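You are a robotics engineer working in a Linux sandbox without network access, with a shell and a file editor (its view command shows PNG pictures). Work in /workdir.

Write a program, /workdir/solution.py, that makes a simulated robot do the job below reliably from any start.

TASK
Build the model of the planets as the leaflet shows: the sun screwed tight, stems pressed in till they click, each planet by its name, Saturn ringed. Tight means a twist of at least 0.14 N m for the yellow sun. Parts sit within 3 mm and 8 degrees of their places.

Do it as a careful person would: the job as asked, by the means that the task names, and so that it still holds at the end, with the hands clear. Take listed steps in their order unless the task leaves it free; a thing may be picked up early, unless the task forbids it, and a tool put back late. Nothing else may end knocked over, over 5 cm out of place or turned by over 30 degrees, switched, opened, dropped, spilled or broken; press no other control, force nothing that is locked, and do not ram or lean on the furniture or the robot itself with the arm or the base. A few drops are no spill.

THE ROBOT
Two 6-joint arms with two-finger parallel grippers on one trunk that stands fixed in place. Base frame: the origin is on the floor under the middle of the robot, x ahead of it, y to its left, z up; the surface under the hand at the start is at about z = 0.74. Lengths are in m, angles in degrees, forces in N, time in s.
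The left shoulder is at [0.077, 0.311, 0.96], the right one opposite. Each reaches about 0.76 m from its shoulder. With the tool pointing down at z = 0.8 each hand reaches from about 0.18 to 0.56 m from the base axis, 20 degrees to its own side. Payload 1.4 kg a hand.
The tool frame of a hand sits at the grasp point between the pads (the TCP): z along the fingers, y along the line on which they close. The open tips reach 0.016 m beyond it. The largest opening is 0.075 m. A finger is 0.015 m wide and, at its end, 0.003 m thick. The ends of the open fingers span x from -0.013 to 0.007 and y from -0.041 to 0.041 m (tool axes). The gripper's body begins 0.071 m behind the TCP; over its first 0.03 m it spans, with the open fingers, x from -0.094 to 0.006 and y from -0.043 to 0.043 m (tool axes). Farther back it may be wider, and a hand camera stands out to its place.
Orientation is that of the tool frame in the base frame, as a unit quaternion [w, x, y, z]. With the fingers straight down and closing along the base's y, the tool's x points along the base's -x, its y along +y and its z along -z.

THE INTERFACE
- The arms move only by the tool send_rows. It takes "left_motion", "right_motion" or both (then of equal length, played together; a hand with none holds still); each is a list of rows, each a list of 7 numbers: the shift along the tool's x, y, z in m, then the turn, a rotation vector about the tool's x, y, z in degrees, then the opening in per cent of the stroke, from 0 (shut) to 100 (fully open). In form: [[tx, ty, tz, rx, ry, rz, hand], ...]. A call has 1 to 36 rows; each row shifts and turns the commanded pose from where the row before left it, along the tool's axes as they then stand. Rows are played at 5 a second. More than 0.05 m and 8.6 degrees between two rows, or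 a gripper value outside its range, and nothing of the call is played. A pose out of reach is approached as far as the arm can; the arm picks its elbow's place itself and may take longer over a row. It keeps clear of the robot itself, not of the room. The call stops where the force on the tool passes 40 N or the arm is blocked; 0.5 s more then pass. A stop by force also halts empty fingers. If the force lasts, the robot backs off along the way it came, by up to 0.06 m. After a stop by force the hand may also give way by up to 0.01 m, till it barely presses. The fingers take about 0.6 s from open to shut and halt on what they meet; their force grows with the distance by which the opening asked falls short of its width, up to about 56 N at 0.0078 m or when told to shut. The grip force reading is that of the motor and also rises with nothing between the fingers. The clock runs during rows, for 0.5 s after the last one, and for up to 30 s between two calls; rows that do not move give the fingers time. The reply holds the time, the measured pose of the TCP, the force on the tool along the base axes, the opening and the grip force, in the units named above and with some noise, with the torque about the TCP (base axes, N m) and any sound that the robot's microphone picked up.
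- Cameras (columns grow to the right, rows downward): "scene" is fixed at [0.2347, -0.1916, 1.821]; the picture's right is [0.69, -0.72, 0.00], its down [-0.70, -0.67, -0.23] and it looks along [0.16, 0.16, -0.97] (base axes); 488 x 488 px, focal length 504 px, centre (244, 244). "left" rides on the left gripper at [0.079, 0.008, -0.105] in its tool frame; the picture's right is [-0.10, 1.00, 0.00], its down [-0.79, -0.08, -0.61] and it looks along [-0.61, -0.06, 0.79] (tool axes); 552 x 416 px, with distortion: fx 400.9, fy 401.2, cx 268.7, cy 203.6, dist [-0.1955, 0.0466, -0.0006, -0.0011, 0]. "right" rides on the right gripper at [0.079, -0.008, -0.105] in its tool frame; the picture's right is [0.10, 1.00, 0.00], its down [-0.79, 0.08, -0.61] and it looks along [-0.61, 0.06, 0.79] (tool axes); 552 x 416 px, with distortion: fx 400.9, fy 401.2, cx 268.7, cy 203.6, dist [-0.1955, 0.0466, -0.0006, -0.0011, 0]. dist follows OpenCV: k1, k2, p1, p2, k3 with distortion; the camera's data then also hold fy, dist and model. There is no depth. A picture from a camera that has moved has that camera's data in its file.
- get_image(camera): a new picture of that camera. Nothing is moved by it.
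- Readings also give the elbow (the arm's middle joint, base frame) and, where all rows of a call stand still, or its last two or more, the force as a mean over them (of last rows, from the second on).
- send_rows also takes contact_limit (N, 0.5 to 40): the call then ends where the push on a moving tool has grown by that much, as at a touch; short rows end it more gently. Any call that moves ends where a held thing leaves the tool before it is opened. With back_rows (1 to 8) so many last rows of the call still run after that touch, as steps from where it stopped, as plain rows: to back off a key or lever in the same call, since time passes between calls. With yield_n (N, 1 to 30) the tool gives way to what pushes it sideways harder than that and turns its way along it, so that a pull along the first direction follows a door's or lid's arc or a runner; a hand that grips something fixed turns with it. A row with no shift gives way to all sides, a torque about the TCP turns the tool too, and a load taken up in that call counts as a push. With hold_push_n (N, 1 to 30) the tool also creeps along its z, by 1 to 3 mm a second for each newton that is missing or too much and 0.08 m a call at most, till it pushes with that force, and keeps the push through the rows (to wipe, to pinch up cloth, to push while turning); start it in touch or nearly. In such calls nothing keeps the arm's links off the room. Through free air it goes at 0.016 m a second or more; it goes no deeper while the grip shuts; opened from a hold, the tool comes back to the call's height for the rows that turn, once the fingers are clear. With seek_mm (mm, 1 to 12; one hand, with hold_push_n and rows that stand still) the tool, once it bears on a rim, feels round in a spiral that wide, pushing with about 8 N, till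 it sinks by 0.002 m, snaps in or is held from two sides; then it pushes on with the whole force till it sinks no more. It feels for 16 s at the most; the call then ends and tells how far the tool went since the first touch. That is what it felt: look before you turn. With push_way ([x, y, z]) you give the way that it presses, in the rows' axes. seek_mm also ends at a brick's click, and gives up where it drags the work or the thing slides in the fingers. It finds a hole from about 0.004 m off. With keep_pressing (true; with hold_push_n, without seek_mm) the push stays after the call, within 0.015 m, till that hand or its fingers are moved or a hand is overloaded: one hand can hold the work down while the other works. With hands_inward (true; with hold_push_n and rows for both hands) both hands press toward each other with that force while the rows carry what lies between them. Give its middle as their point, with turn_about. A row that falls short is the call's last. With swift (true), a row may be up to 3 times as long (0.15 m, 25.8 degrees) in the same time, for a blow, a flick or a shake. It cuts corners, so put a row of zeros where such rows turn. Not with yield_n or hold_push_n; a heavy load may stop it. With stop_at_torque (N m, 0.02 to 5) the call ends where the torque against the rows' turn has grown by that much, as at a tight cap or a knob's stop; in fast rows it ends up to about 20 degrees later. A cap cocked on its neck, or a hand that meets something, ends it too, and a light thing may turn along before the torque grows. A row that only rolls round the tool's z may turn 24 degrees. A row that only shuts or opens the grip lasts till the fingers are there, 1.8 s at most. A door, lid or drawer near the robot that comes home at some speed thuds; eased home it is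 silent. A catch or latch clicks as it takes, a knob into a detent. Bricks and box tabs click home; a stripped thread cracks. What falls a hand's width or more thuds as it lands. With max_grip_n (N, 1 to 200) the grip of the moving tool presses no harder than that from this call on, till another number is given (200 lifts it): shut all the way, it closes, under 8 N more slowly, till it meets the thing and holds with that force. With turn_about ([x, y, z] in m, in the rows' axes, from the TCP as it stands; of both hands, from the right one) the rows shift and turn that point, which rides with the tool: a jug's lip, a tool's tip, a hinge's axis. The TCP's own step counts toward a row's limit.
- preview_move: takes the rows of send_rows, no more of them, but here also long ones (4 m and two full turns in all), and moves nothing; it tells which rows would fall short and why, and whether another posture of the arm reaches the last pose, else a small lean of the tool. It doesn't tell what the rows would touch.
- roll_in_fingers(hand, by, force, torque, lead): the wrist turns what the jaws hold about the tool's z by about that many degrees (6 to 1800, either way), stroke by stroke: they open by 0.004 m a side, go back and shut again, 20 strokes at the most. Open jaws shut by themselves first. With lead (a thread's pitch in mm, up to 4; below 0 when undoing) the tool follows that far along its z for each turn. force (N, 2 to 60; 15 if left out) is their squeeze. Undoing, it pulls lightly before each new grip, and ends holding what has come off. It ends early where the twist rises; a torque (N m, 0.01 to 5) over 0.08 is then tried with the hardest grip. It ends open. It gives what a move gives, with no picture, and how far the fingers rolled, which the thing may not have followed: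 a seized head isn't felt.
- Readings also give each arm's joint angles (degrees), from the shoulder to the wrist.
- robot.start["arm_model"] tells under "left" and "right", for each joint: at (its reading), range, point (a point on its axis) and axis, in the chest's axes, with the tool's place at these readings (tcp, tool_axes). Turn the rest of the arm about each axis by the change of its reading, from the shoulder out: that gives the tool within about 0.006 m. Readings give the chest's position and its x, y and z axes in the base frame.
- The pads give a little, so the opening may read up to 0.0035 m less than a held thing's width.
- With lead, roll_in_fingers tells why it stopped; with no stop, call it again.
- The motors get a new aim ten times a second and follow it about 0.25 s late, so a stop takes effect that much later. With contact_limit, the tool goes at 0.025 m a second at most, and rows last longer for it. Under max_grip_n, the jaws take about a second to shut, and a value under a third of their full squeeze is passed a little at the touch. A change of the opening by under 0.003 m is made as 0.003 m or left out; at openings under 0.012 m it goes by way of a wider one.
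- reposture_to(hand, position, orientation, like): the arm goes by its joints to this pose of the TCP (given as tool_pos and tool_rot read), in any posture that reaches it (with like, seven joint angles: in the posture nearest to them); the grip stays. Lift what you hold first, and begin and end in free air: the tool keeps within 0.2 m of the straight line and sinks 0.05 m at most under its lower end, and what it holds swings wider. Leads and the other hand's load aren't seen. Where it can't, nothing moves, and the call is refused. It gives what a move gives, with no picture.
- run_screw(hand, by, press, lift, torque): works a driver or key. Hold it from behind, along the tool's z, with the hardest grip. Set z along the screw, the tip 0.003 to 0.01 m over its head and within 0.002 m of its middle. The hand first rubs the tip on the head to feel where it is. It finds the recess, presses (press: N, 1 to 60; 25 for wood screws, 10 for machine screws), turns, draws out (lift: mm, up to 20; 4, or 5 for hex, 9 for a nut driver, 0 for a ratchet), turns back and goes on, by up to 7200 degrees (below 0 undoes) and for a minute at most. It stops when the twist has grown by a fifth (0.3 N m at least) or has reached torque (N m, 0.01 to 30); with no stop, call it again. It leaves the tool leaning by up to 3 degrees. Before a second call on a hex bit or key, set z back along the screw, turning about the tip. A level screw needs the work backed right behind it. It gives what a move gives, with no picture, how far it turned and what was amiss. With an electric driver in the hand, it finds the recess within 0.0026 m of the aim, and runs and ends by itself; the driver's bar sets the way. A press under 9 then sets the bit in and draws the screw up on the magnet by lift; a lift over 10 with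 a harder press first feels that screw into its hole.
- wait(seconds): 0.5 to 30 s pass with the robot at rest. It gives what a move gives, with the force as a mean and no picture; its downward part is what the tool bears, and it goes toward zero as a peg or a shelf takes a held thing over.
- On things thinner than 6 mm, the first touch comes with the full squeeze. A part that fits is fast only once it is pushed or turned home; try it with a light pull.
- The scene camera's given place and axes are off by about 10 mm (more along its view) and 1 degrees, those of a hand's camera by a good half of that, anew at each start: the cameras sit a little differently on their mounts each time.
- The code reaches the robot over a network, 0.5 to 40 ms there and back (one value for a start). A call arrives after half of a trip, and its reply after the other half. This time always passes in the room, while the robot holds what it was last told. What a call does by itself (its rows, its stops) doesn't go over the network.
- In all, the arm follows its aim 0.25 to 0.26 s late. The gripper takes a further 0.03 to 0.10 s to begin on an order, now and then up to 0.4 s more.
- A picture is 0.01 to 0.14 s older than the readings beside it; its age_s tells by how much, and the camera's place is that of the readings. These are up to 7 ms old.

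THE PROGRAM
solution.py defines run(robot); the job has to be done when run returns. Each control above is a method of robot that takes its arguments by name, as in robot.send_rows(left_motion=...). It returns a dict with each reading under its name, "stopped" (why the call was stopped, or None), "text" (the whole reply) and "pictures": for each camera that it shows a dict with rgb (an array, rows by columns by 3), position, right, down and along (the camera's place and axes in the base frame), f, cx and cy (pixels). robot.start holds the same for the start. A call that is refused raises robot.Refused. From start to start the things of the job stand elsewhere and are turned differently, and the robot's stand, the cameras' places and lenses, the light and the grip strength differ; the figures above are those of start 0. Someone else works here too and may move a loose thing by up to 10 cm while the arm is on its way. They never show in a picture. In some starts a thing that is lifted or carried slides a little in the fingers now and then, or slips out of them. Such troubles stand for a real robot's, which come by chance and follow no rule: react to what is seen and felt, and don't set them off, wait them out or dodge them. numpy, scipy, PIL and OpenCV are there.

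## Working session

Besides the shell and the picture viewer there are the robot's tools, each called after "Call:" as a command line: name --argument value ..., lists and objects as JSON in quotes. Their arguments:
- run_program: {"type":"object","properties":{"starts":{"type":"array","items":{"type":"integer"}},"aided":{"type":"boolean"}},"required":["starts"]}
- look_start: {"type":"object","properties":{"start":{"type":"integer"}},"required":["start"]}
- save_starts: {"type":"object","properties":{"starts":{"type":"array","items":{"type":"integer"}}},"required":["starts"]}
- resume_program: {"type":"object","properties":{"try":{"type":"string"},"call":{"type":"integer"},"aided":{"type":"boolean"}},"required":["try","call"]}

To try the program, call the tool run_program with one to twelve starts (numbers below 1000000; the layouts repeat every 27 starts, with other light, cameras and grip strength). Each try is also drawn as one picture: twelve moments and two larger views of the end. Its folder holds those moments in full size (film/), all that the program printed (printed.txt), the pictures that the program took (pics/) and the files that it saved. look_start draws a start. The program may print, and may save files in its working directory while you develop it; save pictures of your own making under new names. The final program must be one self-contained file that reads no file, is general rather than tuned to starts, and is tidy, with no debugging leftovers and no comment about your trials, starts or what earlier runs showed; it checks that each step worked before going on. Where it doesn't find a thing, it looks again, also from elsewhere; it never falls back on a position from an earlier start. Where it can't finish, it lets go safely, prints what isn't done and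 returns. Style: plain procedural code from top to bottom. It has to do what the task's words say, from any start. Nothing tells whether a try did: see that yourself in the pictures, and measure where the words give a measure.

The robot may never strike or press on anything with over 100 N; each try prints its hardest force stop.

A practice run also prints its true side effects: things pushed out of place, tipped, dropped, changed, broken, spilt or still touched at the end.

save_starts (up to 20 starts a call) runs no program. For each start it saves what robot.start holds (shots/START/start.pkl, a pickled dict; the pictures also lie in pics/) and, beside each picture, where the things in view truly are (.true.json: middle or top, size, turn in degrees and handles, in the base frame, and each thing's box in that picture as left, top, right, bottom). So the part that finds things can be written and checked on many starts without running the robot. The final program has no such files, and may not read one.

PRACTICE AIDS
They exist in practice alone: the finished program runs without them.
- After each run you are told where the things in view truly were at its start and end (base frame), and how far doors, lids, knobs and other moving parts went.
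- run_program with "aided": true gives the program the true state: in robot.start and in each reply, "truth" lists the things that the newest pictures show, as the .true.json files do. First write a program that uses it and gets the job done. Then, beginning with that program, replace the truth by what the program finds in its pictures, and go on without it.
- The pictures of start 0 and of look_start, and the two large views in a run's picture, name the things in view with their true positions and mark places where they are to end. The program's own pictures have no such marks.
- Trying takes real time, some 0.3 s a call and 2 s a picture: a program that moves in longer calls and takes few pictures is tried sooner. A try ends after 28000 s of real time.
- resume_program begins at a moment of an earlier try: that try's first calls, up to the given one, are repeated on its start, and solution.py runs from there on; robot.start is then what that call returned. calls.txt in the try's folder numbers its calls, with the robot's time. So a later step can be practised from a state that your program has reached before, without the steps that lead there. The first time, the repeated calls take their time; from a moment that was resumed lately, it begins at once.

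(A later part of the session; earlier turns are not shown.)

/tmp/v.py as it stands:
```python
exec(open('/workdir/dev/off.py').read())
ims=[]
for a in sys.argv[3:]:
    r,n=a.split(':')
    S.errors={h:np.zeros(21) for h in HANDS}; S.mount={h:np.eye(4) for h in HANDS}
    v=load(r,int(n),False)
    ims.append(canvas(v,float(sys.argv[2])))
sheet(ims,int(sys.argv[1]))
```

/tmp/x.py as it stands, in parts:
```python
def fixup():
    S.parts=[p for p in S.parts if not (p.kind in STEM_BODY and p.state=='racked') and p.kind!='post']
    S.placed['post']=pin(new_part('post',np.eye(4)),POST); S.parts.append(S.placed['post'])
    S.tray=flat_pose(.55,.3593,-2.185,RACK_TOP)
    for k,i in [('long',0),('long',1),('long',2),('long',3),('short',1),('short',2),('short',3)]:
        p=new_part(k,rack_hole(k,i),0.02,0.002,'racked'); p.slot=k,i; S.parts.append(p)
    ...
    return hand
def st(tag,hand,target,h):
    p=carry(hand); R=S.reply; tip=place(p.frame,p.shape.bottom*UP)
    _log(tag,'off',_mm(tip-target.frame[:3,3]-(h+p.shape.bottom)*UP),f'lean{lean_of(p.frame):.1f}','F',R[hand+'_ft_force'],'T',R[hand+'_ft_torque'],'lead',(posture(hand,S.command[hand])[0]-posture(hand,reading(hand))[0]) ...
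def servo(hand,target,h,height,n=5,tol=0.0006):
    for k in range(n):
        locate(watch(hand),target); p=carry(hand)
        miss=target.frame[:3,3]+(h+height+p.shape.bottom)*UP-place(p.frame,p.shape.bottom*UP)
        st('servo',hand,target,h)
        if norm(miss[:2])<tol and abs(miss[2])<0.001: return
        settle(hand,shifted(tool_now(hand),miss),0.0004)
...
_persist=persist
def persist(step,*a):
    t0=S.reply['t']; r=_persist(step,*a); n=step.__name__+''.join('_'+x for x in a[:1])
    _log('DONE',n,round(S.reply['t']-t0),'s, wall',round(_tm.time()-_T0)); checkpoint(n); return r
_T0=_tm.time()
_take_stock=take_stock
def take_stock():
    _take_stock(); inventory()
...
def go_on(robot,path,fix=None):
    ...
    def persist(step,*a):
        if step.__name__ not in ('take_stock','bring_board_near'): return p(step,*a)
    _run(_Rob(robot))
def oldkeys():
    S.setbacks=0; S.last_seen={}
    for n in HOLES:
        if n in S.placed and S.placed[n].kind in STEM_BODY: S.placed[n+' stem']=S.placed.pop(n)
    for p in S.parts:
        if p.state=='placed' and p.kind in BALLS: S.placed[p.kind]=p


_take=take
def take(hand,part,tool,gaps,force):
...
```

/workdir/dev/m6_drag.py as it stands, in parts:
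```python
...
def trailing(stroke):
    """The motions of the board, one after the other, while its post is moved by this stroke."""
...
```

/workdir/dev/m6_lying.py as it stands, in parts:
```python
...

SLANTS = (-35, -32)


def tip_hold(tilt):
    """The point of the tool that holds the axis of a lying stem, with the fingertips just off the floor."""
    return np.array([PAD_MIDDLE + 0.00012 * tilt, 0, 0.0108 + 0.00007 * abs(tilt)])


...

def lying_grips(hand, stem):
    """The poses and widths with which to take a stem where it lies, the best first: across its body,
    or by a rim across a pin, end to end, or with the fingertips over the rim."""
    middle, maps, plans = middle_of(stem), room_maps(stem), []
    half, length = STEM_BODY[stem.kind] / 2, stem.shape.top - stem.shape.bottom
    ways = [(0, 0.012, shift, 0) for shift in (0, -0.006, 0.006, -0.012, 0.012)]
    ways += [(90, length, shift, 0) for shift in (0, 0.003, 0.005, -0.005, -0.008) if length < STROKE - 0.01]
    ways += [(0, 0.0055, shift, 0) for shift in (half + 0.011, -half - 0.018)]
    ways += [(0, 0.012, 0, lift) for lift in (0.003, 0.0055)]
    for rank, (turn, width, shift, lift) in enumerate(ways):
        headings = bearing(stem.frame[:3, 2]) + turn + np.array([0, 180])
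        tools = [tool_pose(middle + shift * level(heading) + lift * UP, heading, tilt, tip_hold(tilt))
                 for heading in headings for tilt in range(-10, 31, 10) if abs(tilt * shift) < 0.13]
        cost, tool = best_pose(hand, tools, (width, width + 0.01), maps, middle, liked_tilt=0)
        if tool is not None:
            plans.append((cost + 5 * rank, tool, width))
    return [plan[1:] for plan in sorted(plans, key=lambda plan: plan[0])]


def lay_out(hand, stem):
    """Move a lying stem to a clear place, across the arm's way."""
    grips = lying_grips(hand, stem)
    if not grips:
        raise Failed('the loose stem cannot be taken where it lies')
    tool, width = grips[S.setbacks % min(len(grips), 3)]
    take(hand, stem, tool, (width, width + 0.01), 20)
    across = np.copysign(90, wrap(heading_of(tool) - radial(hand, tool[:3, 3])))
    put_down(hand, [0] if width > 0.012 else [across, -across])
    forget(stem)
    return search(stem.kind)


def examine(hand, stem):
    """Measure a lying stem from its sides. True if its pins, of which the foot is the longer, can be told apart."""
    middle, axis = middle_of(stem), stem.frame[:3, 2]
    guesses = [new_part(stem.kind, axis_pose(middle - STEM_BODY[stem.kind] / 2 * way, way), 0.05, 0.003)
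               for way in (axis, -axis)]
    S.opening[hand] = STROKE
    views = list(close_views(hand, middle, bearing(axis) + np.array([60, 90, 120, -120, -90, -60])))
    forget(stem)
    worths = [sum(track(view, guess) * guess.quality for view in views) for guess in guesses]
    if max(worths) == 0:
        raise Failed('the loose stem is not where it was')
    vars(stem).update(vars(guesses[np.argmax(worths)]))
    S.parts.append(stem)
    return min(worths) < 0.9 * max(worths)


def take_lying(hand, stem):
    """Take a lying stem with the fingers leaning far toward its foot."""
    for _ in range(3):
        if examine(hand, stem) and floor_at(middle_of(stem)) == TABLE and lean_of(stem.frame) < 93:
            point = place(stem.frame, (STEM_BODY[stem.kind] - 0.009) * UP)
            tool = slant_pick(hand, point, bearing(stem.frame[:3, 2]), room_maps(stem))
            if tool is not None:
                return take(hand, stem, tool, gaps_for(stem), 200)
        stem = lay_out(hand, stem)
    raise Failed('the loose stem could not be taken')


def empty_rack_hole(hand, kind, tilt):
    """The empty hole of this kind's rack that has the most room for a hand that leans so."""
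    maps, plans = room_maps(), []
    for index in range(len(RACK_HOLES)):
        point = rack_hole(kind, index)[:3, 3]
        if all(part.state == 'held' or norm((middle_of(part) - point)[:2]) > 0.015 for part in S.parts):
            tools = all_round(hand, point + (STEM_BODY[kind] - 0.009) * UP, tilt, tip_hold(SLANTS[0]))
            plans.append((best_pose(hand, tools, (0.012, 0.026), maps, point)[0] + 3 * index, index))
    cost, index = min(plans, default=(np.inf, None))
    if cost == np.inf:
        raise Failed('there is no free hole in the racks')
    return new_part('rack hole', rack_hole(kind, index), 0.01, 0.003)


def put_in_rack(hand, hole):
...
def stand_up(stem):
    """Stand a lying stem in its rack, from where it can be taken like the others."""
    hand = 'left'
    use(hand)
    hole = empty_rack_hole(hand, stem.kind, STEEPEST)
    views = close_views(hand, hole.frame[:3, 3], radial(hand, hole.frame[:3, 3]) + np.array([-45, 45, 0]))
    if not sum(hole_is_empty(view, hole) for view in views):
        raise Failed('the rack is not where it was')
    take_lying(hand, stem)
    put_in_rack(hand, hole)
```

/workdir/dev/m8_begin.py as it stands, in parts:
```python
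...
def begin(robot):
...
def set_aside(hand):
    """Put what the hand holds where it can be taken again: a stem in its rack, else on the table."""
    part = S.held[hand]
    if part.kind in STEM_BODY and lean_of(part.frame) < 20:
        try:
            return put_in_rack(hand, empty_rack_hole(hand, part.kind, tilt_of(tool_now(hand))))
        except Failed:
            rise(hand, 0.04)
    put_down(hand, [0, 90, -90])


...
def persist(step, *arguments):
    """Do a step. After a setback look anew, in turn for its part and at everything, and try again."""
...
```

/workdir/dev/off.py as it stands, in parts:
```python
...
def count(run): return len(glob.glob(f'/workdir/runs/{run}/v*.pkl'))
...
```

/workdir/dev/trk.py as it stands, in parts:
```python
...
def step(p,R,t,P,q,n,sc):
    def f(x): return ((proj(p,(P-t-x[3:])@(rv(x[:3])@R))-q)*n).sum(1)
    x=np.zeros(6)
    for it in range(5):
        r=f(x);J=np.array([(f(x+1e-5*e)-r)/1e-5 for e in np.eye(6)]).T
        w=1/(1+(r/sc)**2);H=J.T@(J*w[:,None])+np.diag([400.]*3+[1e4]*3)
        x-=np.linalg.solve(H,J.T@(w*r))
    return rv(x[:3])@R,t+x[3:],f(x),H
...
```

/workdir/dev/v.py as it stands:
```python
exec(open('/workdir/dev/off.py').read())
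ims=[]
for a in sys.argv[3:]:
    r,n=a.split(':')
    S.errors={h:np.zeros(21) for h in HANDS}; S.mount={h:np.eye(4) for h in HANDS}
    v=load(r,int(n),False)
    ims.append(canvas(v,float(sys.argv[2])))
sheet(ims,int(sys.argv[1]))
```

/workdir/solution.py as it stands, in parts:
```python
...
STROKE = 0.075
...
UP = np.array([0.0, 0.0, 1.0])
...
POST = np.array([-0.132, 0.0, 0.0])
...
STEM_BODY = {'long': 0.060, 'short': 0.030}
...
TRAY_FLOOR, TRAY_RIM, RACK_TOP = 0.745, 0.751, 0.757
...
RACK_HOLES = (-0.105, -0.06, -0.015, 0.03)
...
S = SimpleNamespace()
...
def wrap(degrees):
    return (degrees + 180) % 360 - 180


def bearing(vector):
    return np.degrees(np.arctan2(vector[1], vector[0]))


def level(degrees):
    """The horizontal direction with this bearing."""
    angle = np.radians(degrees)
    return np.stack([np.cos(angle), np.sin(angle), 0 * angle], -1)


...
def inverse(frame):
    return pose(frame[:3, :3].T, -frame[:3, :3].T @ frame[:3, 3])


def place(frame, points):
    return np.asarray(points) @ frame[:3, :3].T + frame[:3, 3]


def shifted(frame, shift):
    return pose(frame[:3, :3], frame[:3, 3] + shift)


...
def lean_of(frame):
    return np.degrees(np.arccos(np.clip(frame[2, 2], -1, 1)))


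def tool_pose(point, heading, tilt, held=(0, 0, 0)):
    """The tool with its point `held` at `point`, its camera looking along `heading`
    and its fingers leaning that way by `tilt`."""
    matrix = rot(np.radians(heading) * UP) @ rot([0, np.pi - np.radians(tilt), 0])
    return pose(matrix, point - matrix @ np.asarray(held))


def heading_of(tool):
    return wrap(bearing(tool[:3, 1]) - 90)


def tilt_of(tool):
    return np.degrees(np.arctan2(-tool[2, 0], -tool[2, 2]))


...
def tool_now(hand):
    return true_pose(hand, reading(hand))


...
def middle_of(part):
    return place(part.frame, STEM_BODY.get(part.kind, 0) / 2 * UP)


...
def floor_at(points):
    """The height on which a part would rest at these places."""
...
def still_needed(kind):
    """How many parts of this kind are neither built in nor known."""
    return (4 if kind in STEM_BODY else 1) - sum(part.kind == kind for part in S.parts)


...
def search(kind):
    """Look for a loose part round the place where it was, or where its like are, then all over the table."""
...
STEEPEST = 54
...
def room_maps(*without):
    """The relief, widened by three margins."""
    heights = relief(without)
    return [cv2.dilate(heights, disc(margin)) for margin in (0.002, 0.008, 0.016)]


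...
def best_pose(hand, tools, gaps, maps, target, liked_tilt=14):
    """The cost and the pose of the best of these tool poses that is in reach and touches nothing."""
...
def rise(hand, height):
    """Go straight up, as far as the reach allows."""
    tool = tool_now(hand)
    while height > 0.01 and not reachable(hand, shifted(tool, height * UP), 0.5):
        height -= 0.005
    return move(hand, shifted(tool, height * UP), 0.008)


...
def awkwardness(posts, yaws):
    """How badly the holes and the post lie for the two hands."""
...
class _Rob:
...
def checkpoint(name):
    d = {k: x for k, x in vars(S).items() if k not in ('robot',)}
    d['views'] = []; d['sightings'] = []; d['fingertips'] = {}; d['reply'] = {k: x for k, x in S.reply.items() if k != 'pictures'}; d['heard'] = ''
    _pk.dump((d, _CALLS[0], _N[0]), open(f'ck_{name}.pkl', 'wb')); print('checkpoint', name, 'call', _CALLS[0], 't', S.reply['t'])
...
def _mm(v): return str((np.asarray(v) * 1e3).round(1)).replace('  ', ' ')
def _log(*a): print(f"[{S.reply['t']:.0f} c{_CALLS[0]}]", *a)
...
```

View /workdir/tmp/a.png

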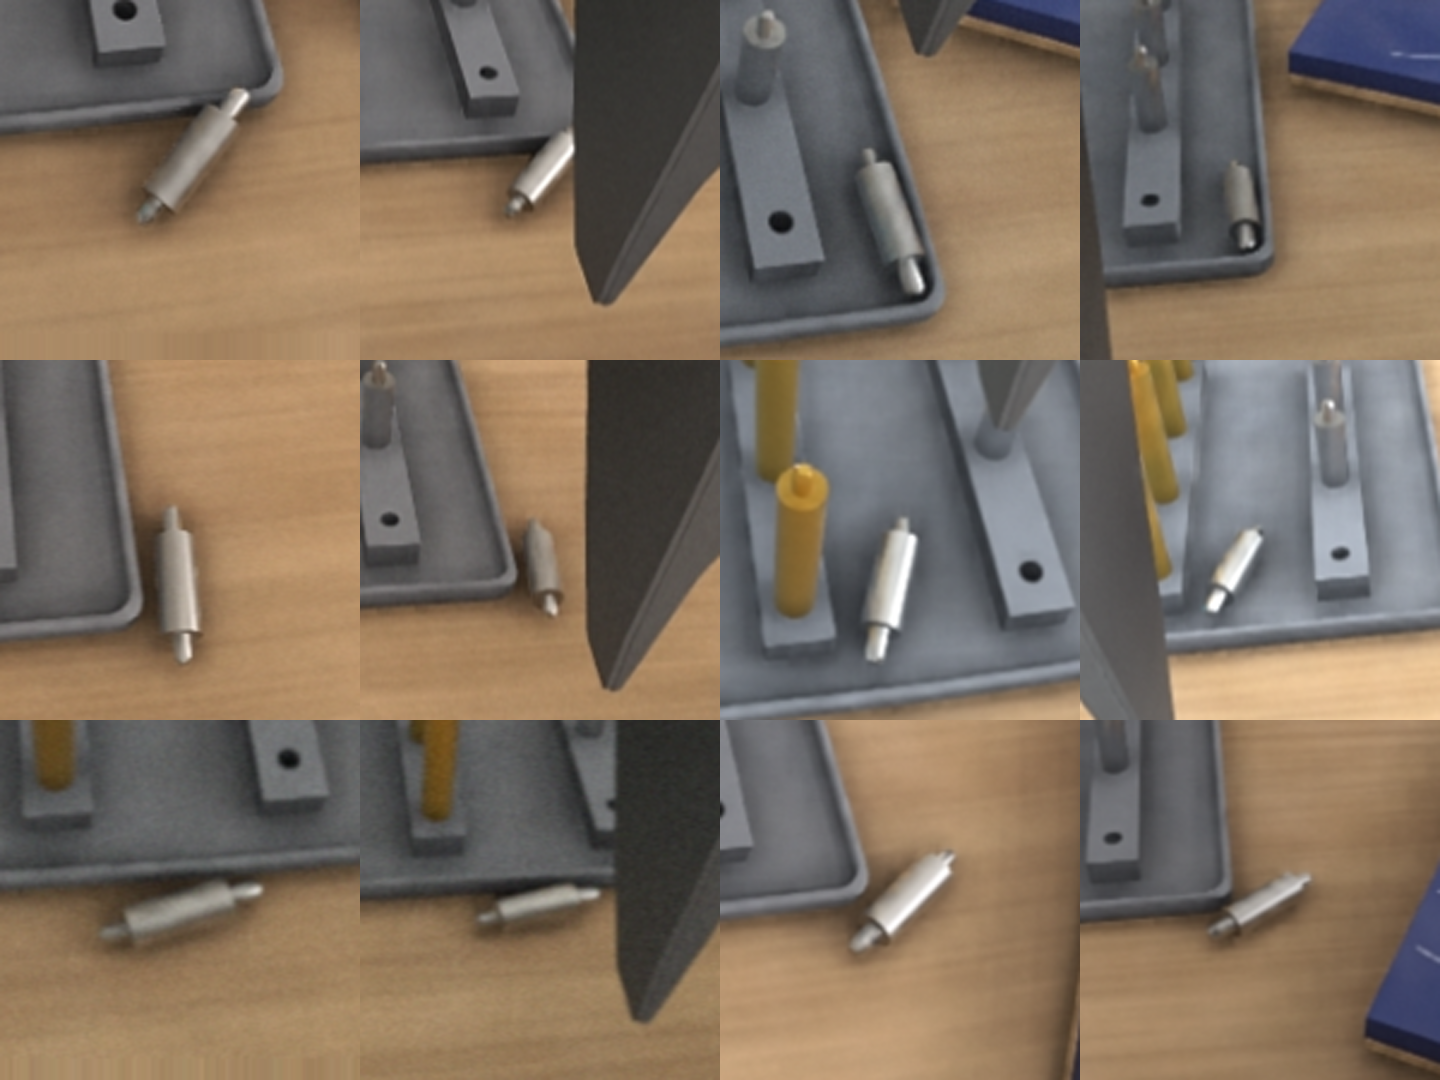

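```bash
cd /workdir/dev; python3 - <<'EOF'
def sub(f, a, b):
    s=open(f).read()
    assert s.count(a)==1, (f,a,s.count(a))
    open(f,'w').write(s.replace(a,b))
f='m6_lying.py'
s=open(f).read()
i=s.index('def lying_grips(hand, stem):'); j=s.index('def lay_out(')
s=s[:i]+'''def lying_grips(hand, stem):
    """The poses and widths with which to take a stem where it lies, the best first: across its body,
    across a pin, with the fingertips over a rim, or end to end. Beside a rim the hand keeps
    to one side, and at worst the slanted back of a finger may brush it."""
    middle, maps, plans = middle_of(stem), room_maps(stem), []
    half, length = STEM_BODY[stem.kind] / 2, stem.shape.top - stem.shape.bottom
    ways = [(300 * abs(shift), 0, 0.012, shift, 0) for shift in (0, -0.006, 0.006, -0.012, 0.012)]
    ways += [(10, 0, 0.0055, half + 0.011, 0), (16, 0, 0.0055, -half - 0.016, 0)]
    ways += [(14, 0, 0.012, 0, 0.006)] * int(floor_at(middle) == TRAY_FLOOR)
    ways += [(30, 90, length, shift, 0) for shift in (0, 0.003) if length < STROKE - 0.01]
    for penalty, turn, width, shift, lift in ways:
        options = []
        for extra, aside, brush in ((0, 0, 0), (4, 0.003, 0), (4, -0.003, 0), (12, 0.003, 0.008), (12, -0.003, 0.008)):
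            tools = [tool_pose(middle + shift * level(heading) + aside * level(heading + 90) + lift * UP,
                               heading, tilt, tip_hold(tilt))
                     for heading in bearing(stem.frame[:3, 2]) + turn + np.array([0, 180])
                     for tilt in range(-10, 31, 10) if abs(tilt * shift) < 0.13]
            cost, tool = best_pose(hand, tools, [width + 0.01 - brush, width - brush], maps, middle, liked_tilt=0)
            options.append((cost + penalty + extra, tool, width))
        plans.append(min(options, key=lambda option: option[0]))
    return [plan[1:] for plan in sorted(plans, key=lambda plan: plan[0]) if plan[0] < np.inf]


'''+s[j:]
open(f,'w').write(s)
sub(f,'''    vars(stem).update(vars(guesses[np.argmax(worths)]))
''','''    vars(stem).update(vars(guesses[np.argmax(worths)]))
    if abs(lean_of(stem.frame) - 90) < 5:
        stem.frame = shifted(stem.frame, (floor_at(middle_of(stem)) + 0.006 - middle_of(stem)[2]) * UP)
''')
sub(f,"SLANTS = (-35, -32)\n","SLANTS = (-35, -32)\nSLANT_GRIP = 0.021\n")
sub(f,"point = place(stem.frame, (STEM_BODY[stem.kind] - 0.009) * UP)","point = place(stem.frame, SLANT_GRIP * UP)")
sub(f,'''def empty_rack_hole(hand, kind, tilt):
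    """The empty hole of this kind's rack that has the most room for a hand that leans so."""
    maps, plans = room_maps(), []
    for index in range(len(RACK_HOLES)):
''','''def empty_rack_hole(hand, kind, tilt, height):
    """The empty hole of this kind's rack that has the most room for a hand that leans so at this height."""
    maps, plans = room_maps(), []
    for index in range(len(RACK_HOLES) if S.tray is not None else 0):
''')
sub(f,"point + (STEM_BODY[kind] - 0.009) * UP, tilt","point + height * UP, tilt")
sub(f,"empty_rack_hole(hand, stem.kind, STEEPEST)","empty_rack_hole(hand, stem.kind, STEEPEST, SLANT_GRIP)")
sub('m8_begin.py',"            return put_in_rack(hand, empty_rack_hole(hand, part.kind, tilt_of(tool_now(hand))))","""            tool = tool_now(hand)
            return put_in_rack(hand, empty_rack_hole(hand, part.kind, tilt_of(tool), (tool - part.frame)[2, 3]))""")
EOF
cat > xlie.py <<'EOF'
def run(robot):
    begin(_Rob(robot)); persist(take_stock); persist(bring_board_near)
    def up():
        st=[p for p in S.parts if p.kind=='short' and p.state=='loose'] or [search('short') for _ in range(still_needed('short'))]
        for p in st: S.wanted=p; stand_up(p)
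    persist(up); persist(leave_table)
_lying_grips=lying_grips
def lying_grips(hand,stem):
    g=_lying_grips(hand,stem); _log('grips',_mm(middle_of(stem)),round(bearing(stem.frame[:3,2])),round(lean_of(stem.frame)),[(_mm(place(inverse(t),middle_of(stem))),round(heading_of(t)),round(tilt_of(t)),w) for t,w in g[:4]]); return g
EOF
python3 - <<'EOF'
import re
s=open('/workdir/dev/xlib.py').read()
i=s.index('def fixup():'); j=s.index('def st(tag')
k=s.index('def servo(')
s=s[:i]+s[j:k]+'''_see_racks=see_racks
def see_racks(v,h):
    f0=h.frame; r=_see_racks(v,h); _log(f"v{v.n} racks",r,_mm(h.frame[:3,3]),'d',_mm(h.frame[:3,3]-f0[:3,3])); return r
_drag_post=drag_post
def drag_post(k):
    p=place(S.board,POST); y=bearing(S.board[:3,0]); m=list(trailing(k))[-1]; _drag_post(k)
    _log('DRAG',_mm(k[:2]),'got',_mm((place(S.board,POST)-p)[:2]),'turn plan',round(bearing(m[:3,0]),1),'got',round(wrap(bearing(S.board[:3,0])-y),1),'awk',round(float(awkwardness(place(S.board,POST)[:2],np.array(bearing(S.board[:3,0])))),1))
'''
open('/workdir/dev/xlib.py','w').write(s)
s=open('/workdir/dev/xfull.py').read()
s=s.replace('''    _log('DONE',n,round(S.reply['t']-t0),'s, wall',round(_tm.time()-_T0)); checkpoint(n); return r''','''    _log('DONE' if r else 'GAVE UP',n,round(S.reply['t']-t0),'s, wall',round(_tm.time()-_T0)); checkpoint(n); return r''')
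s=s.replace('''def persist(step,*a):
    t0=S.reply['t']; r=_persist(step,*a);''','''def persist(step,*a):
    def traced(*a):
        try: return step(*a)
        except ValueError:
            import traceback; _log('FAILED valueerror',traceback.format_exc()); raise
    t0=S.reply['t']; r=_persist(step if step is take_stock else traced,*a);''')
s=s.replace("return p(step,*a)\n","return p(step,*a)\n        return True\n")
s=s[:s.index('def oldkeys():')]+s[s.index('_take=take'):]
open('/workdir/dev/xfull.py','w').write(s)
EOF
cat xlib.py xlog.py xfull.py xlie.py > /tmp/x.py; ./build.sh /tmp/x.py; python3 -m pyflakes ../solution.py 2>/dev/null | grep -v redefinition | head
```

```text
2440 ../solution.py
```

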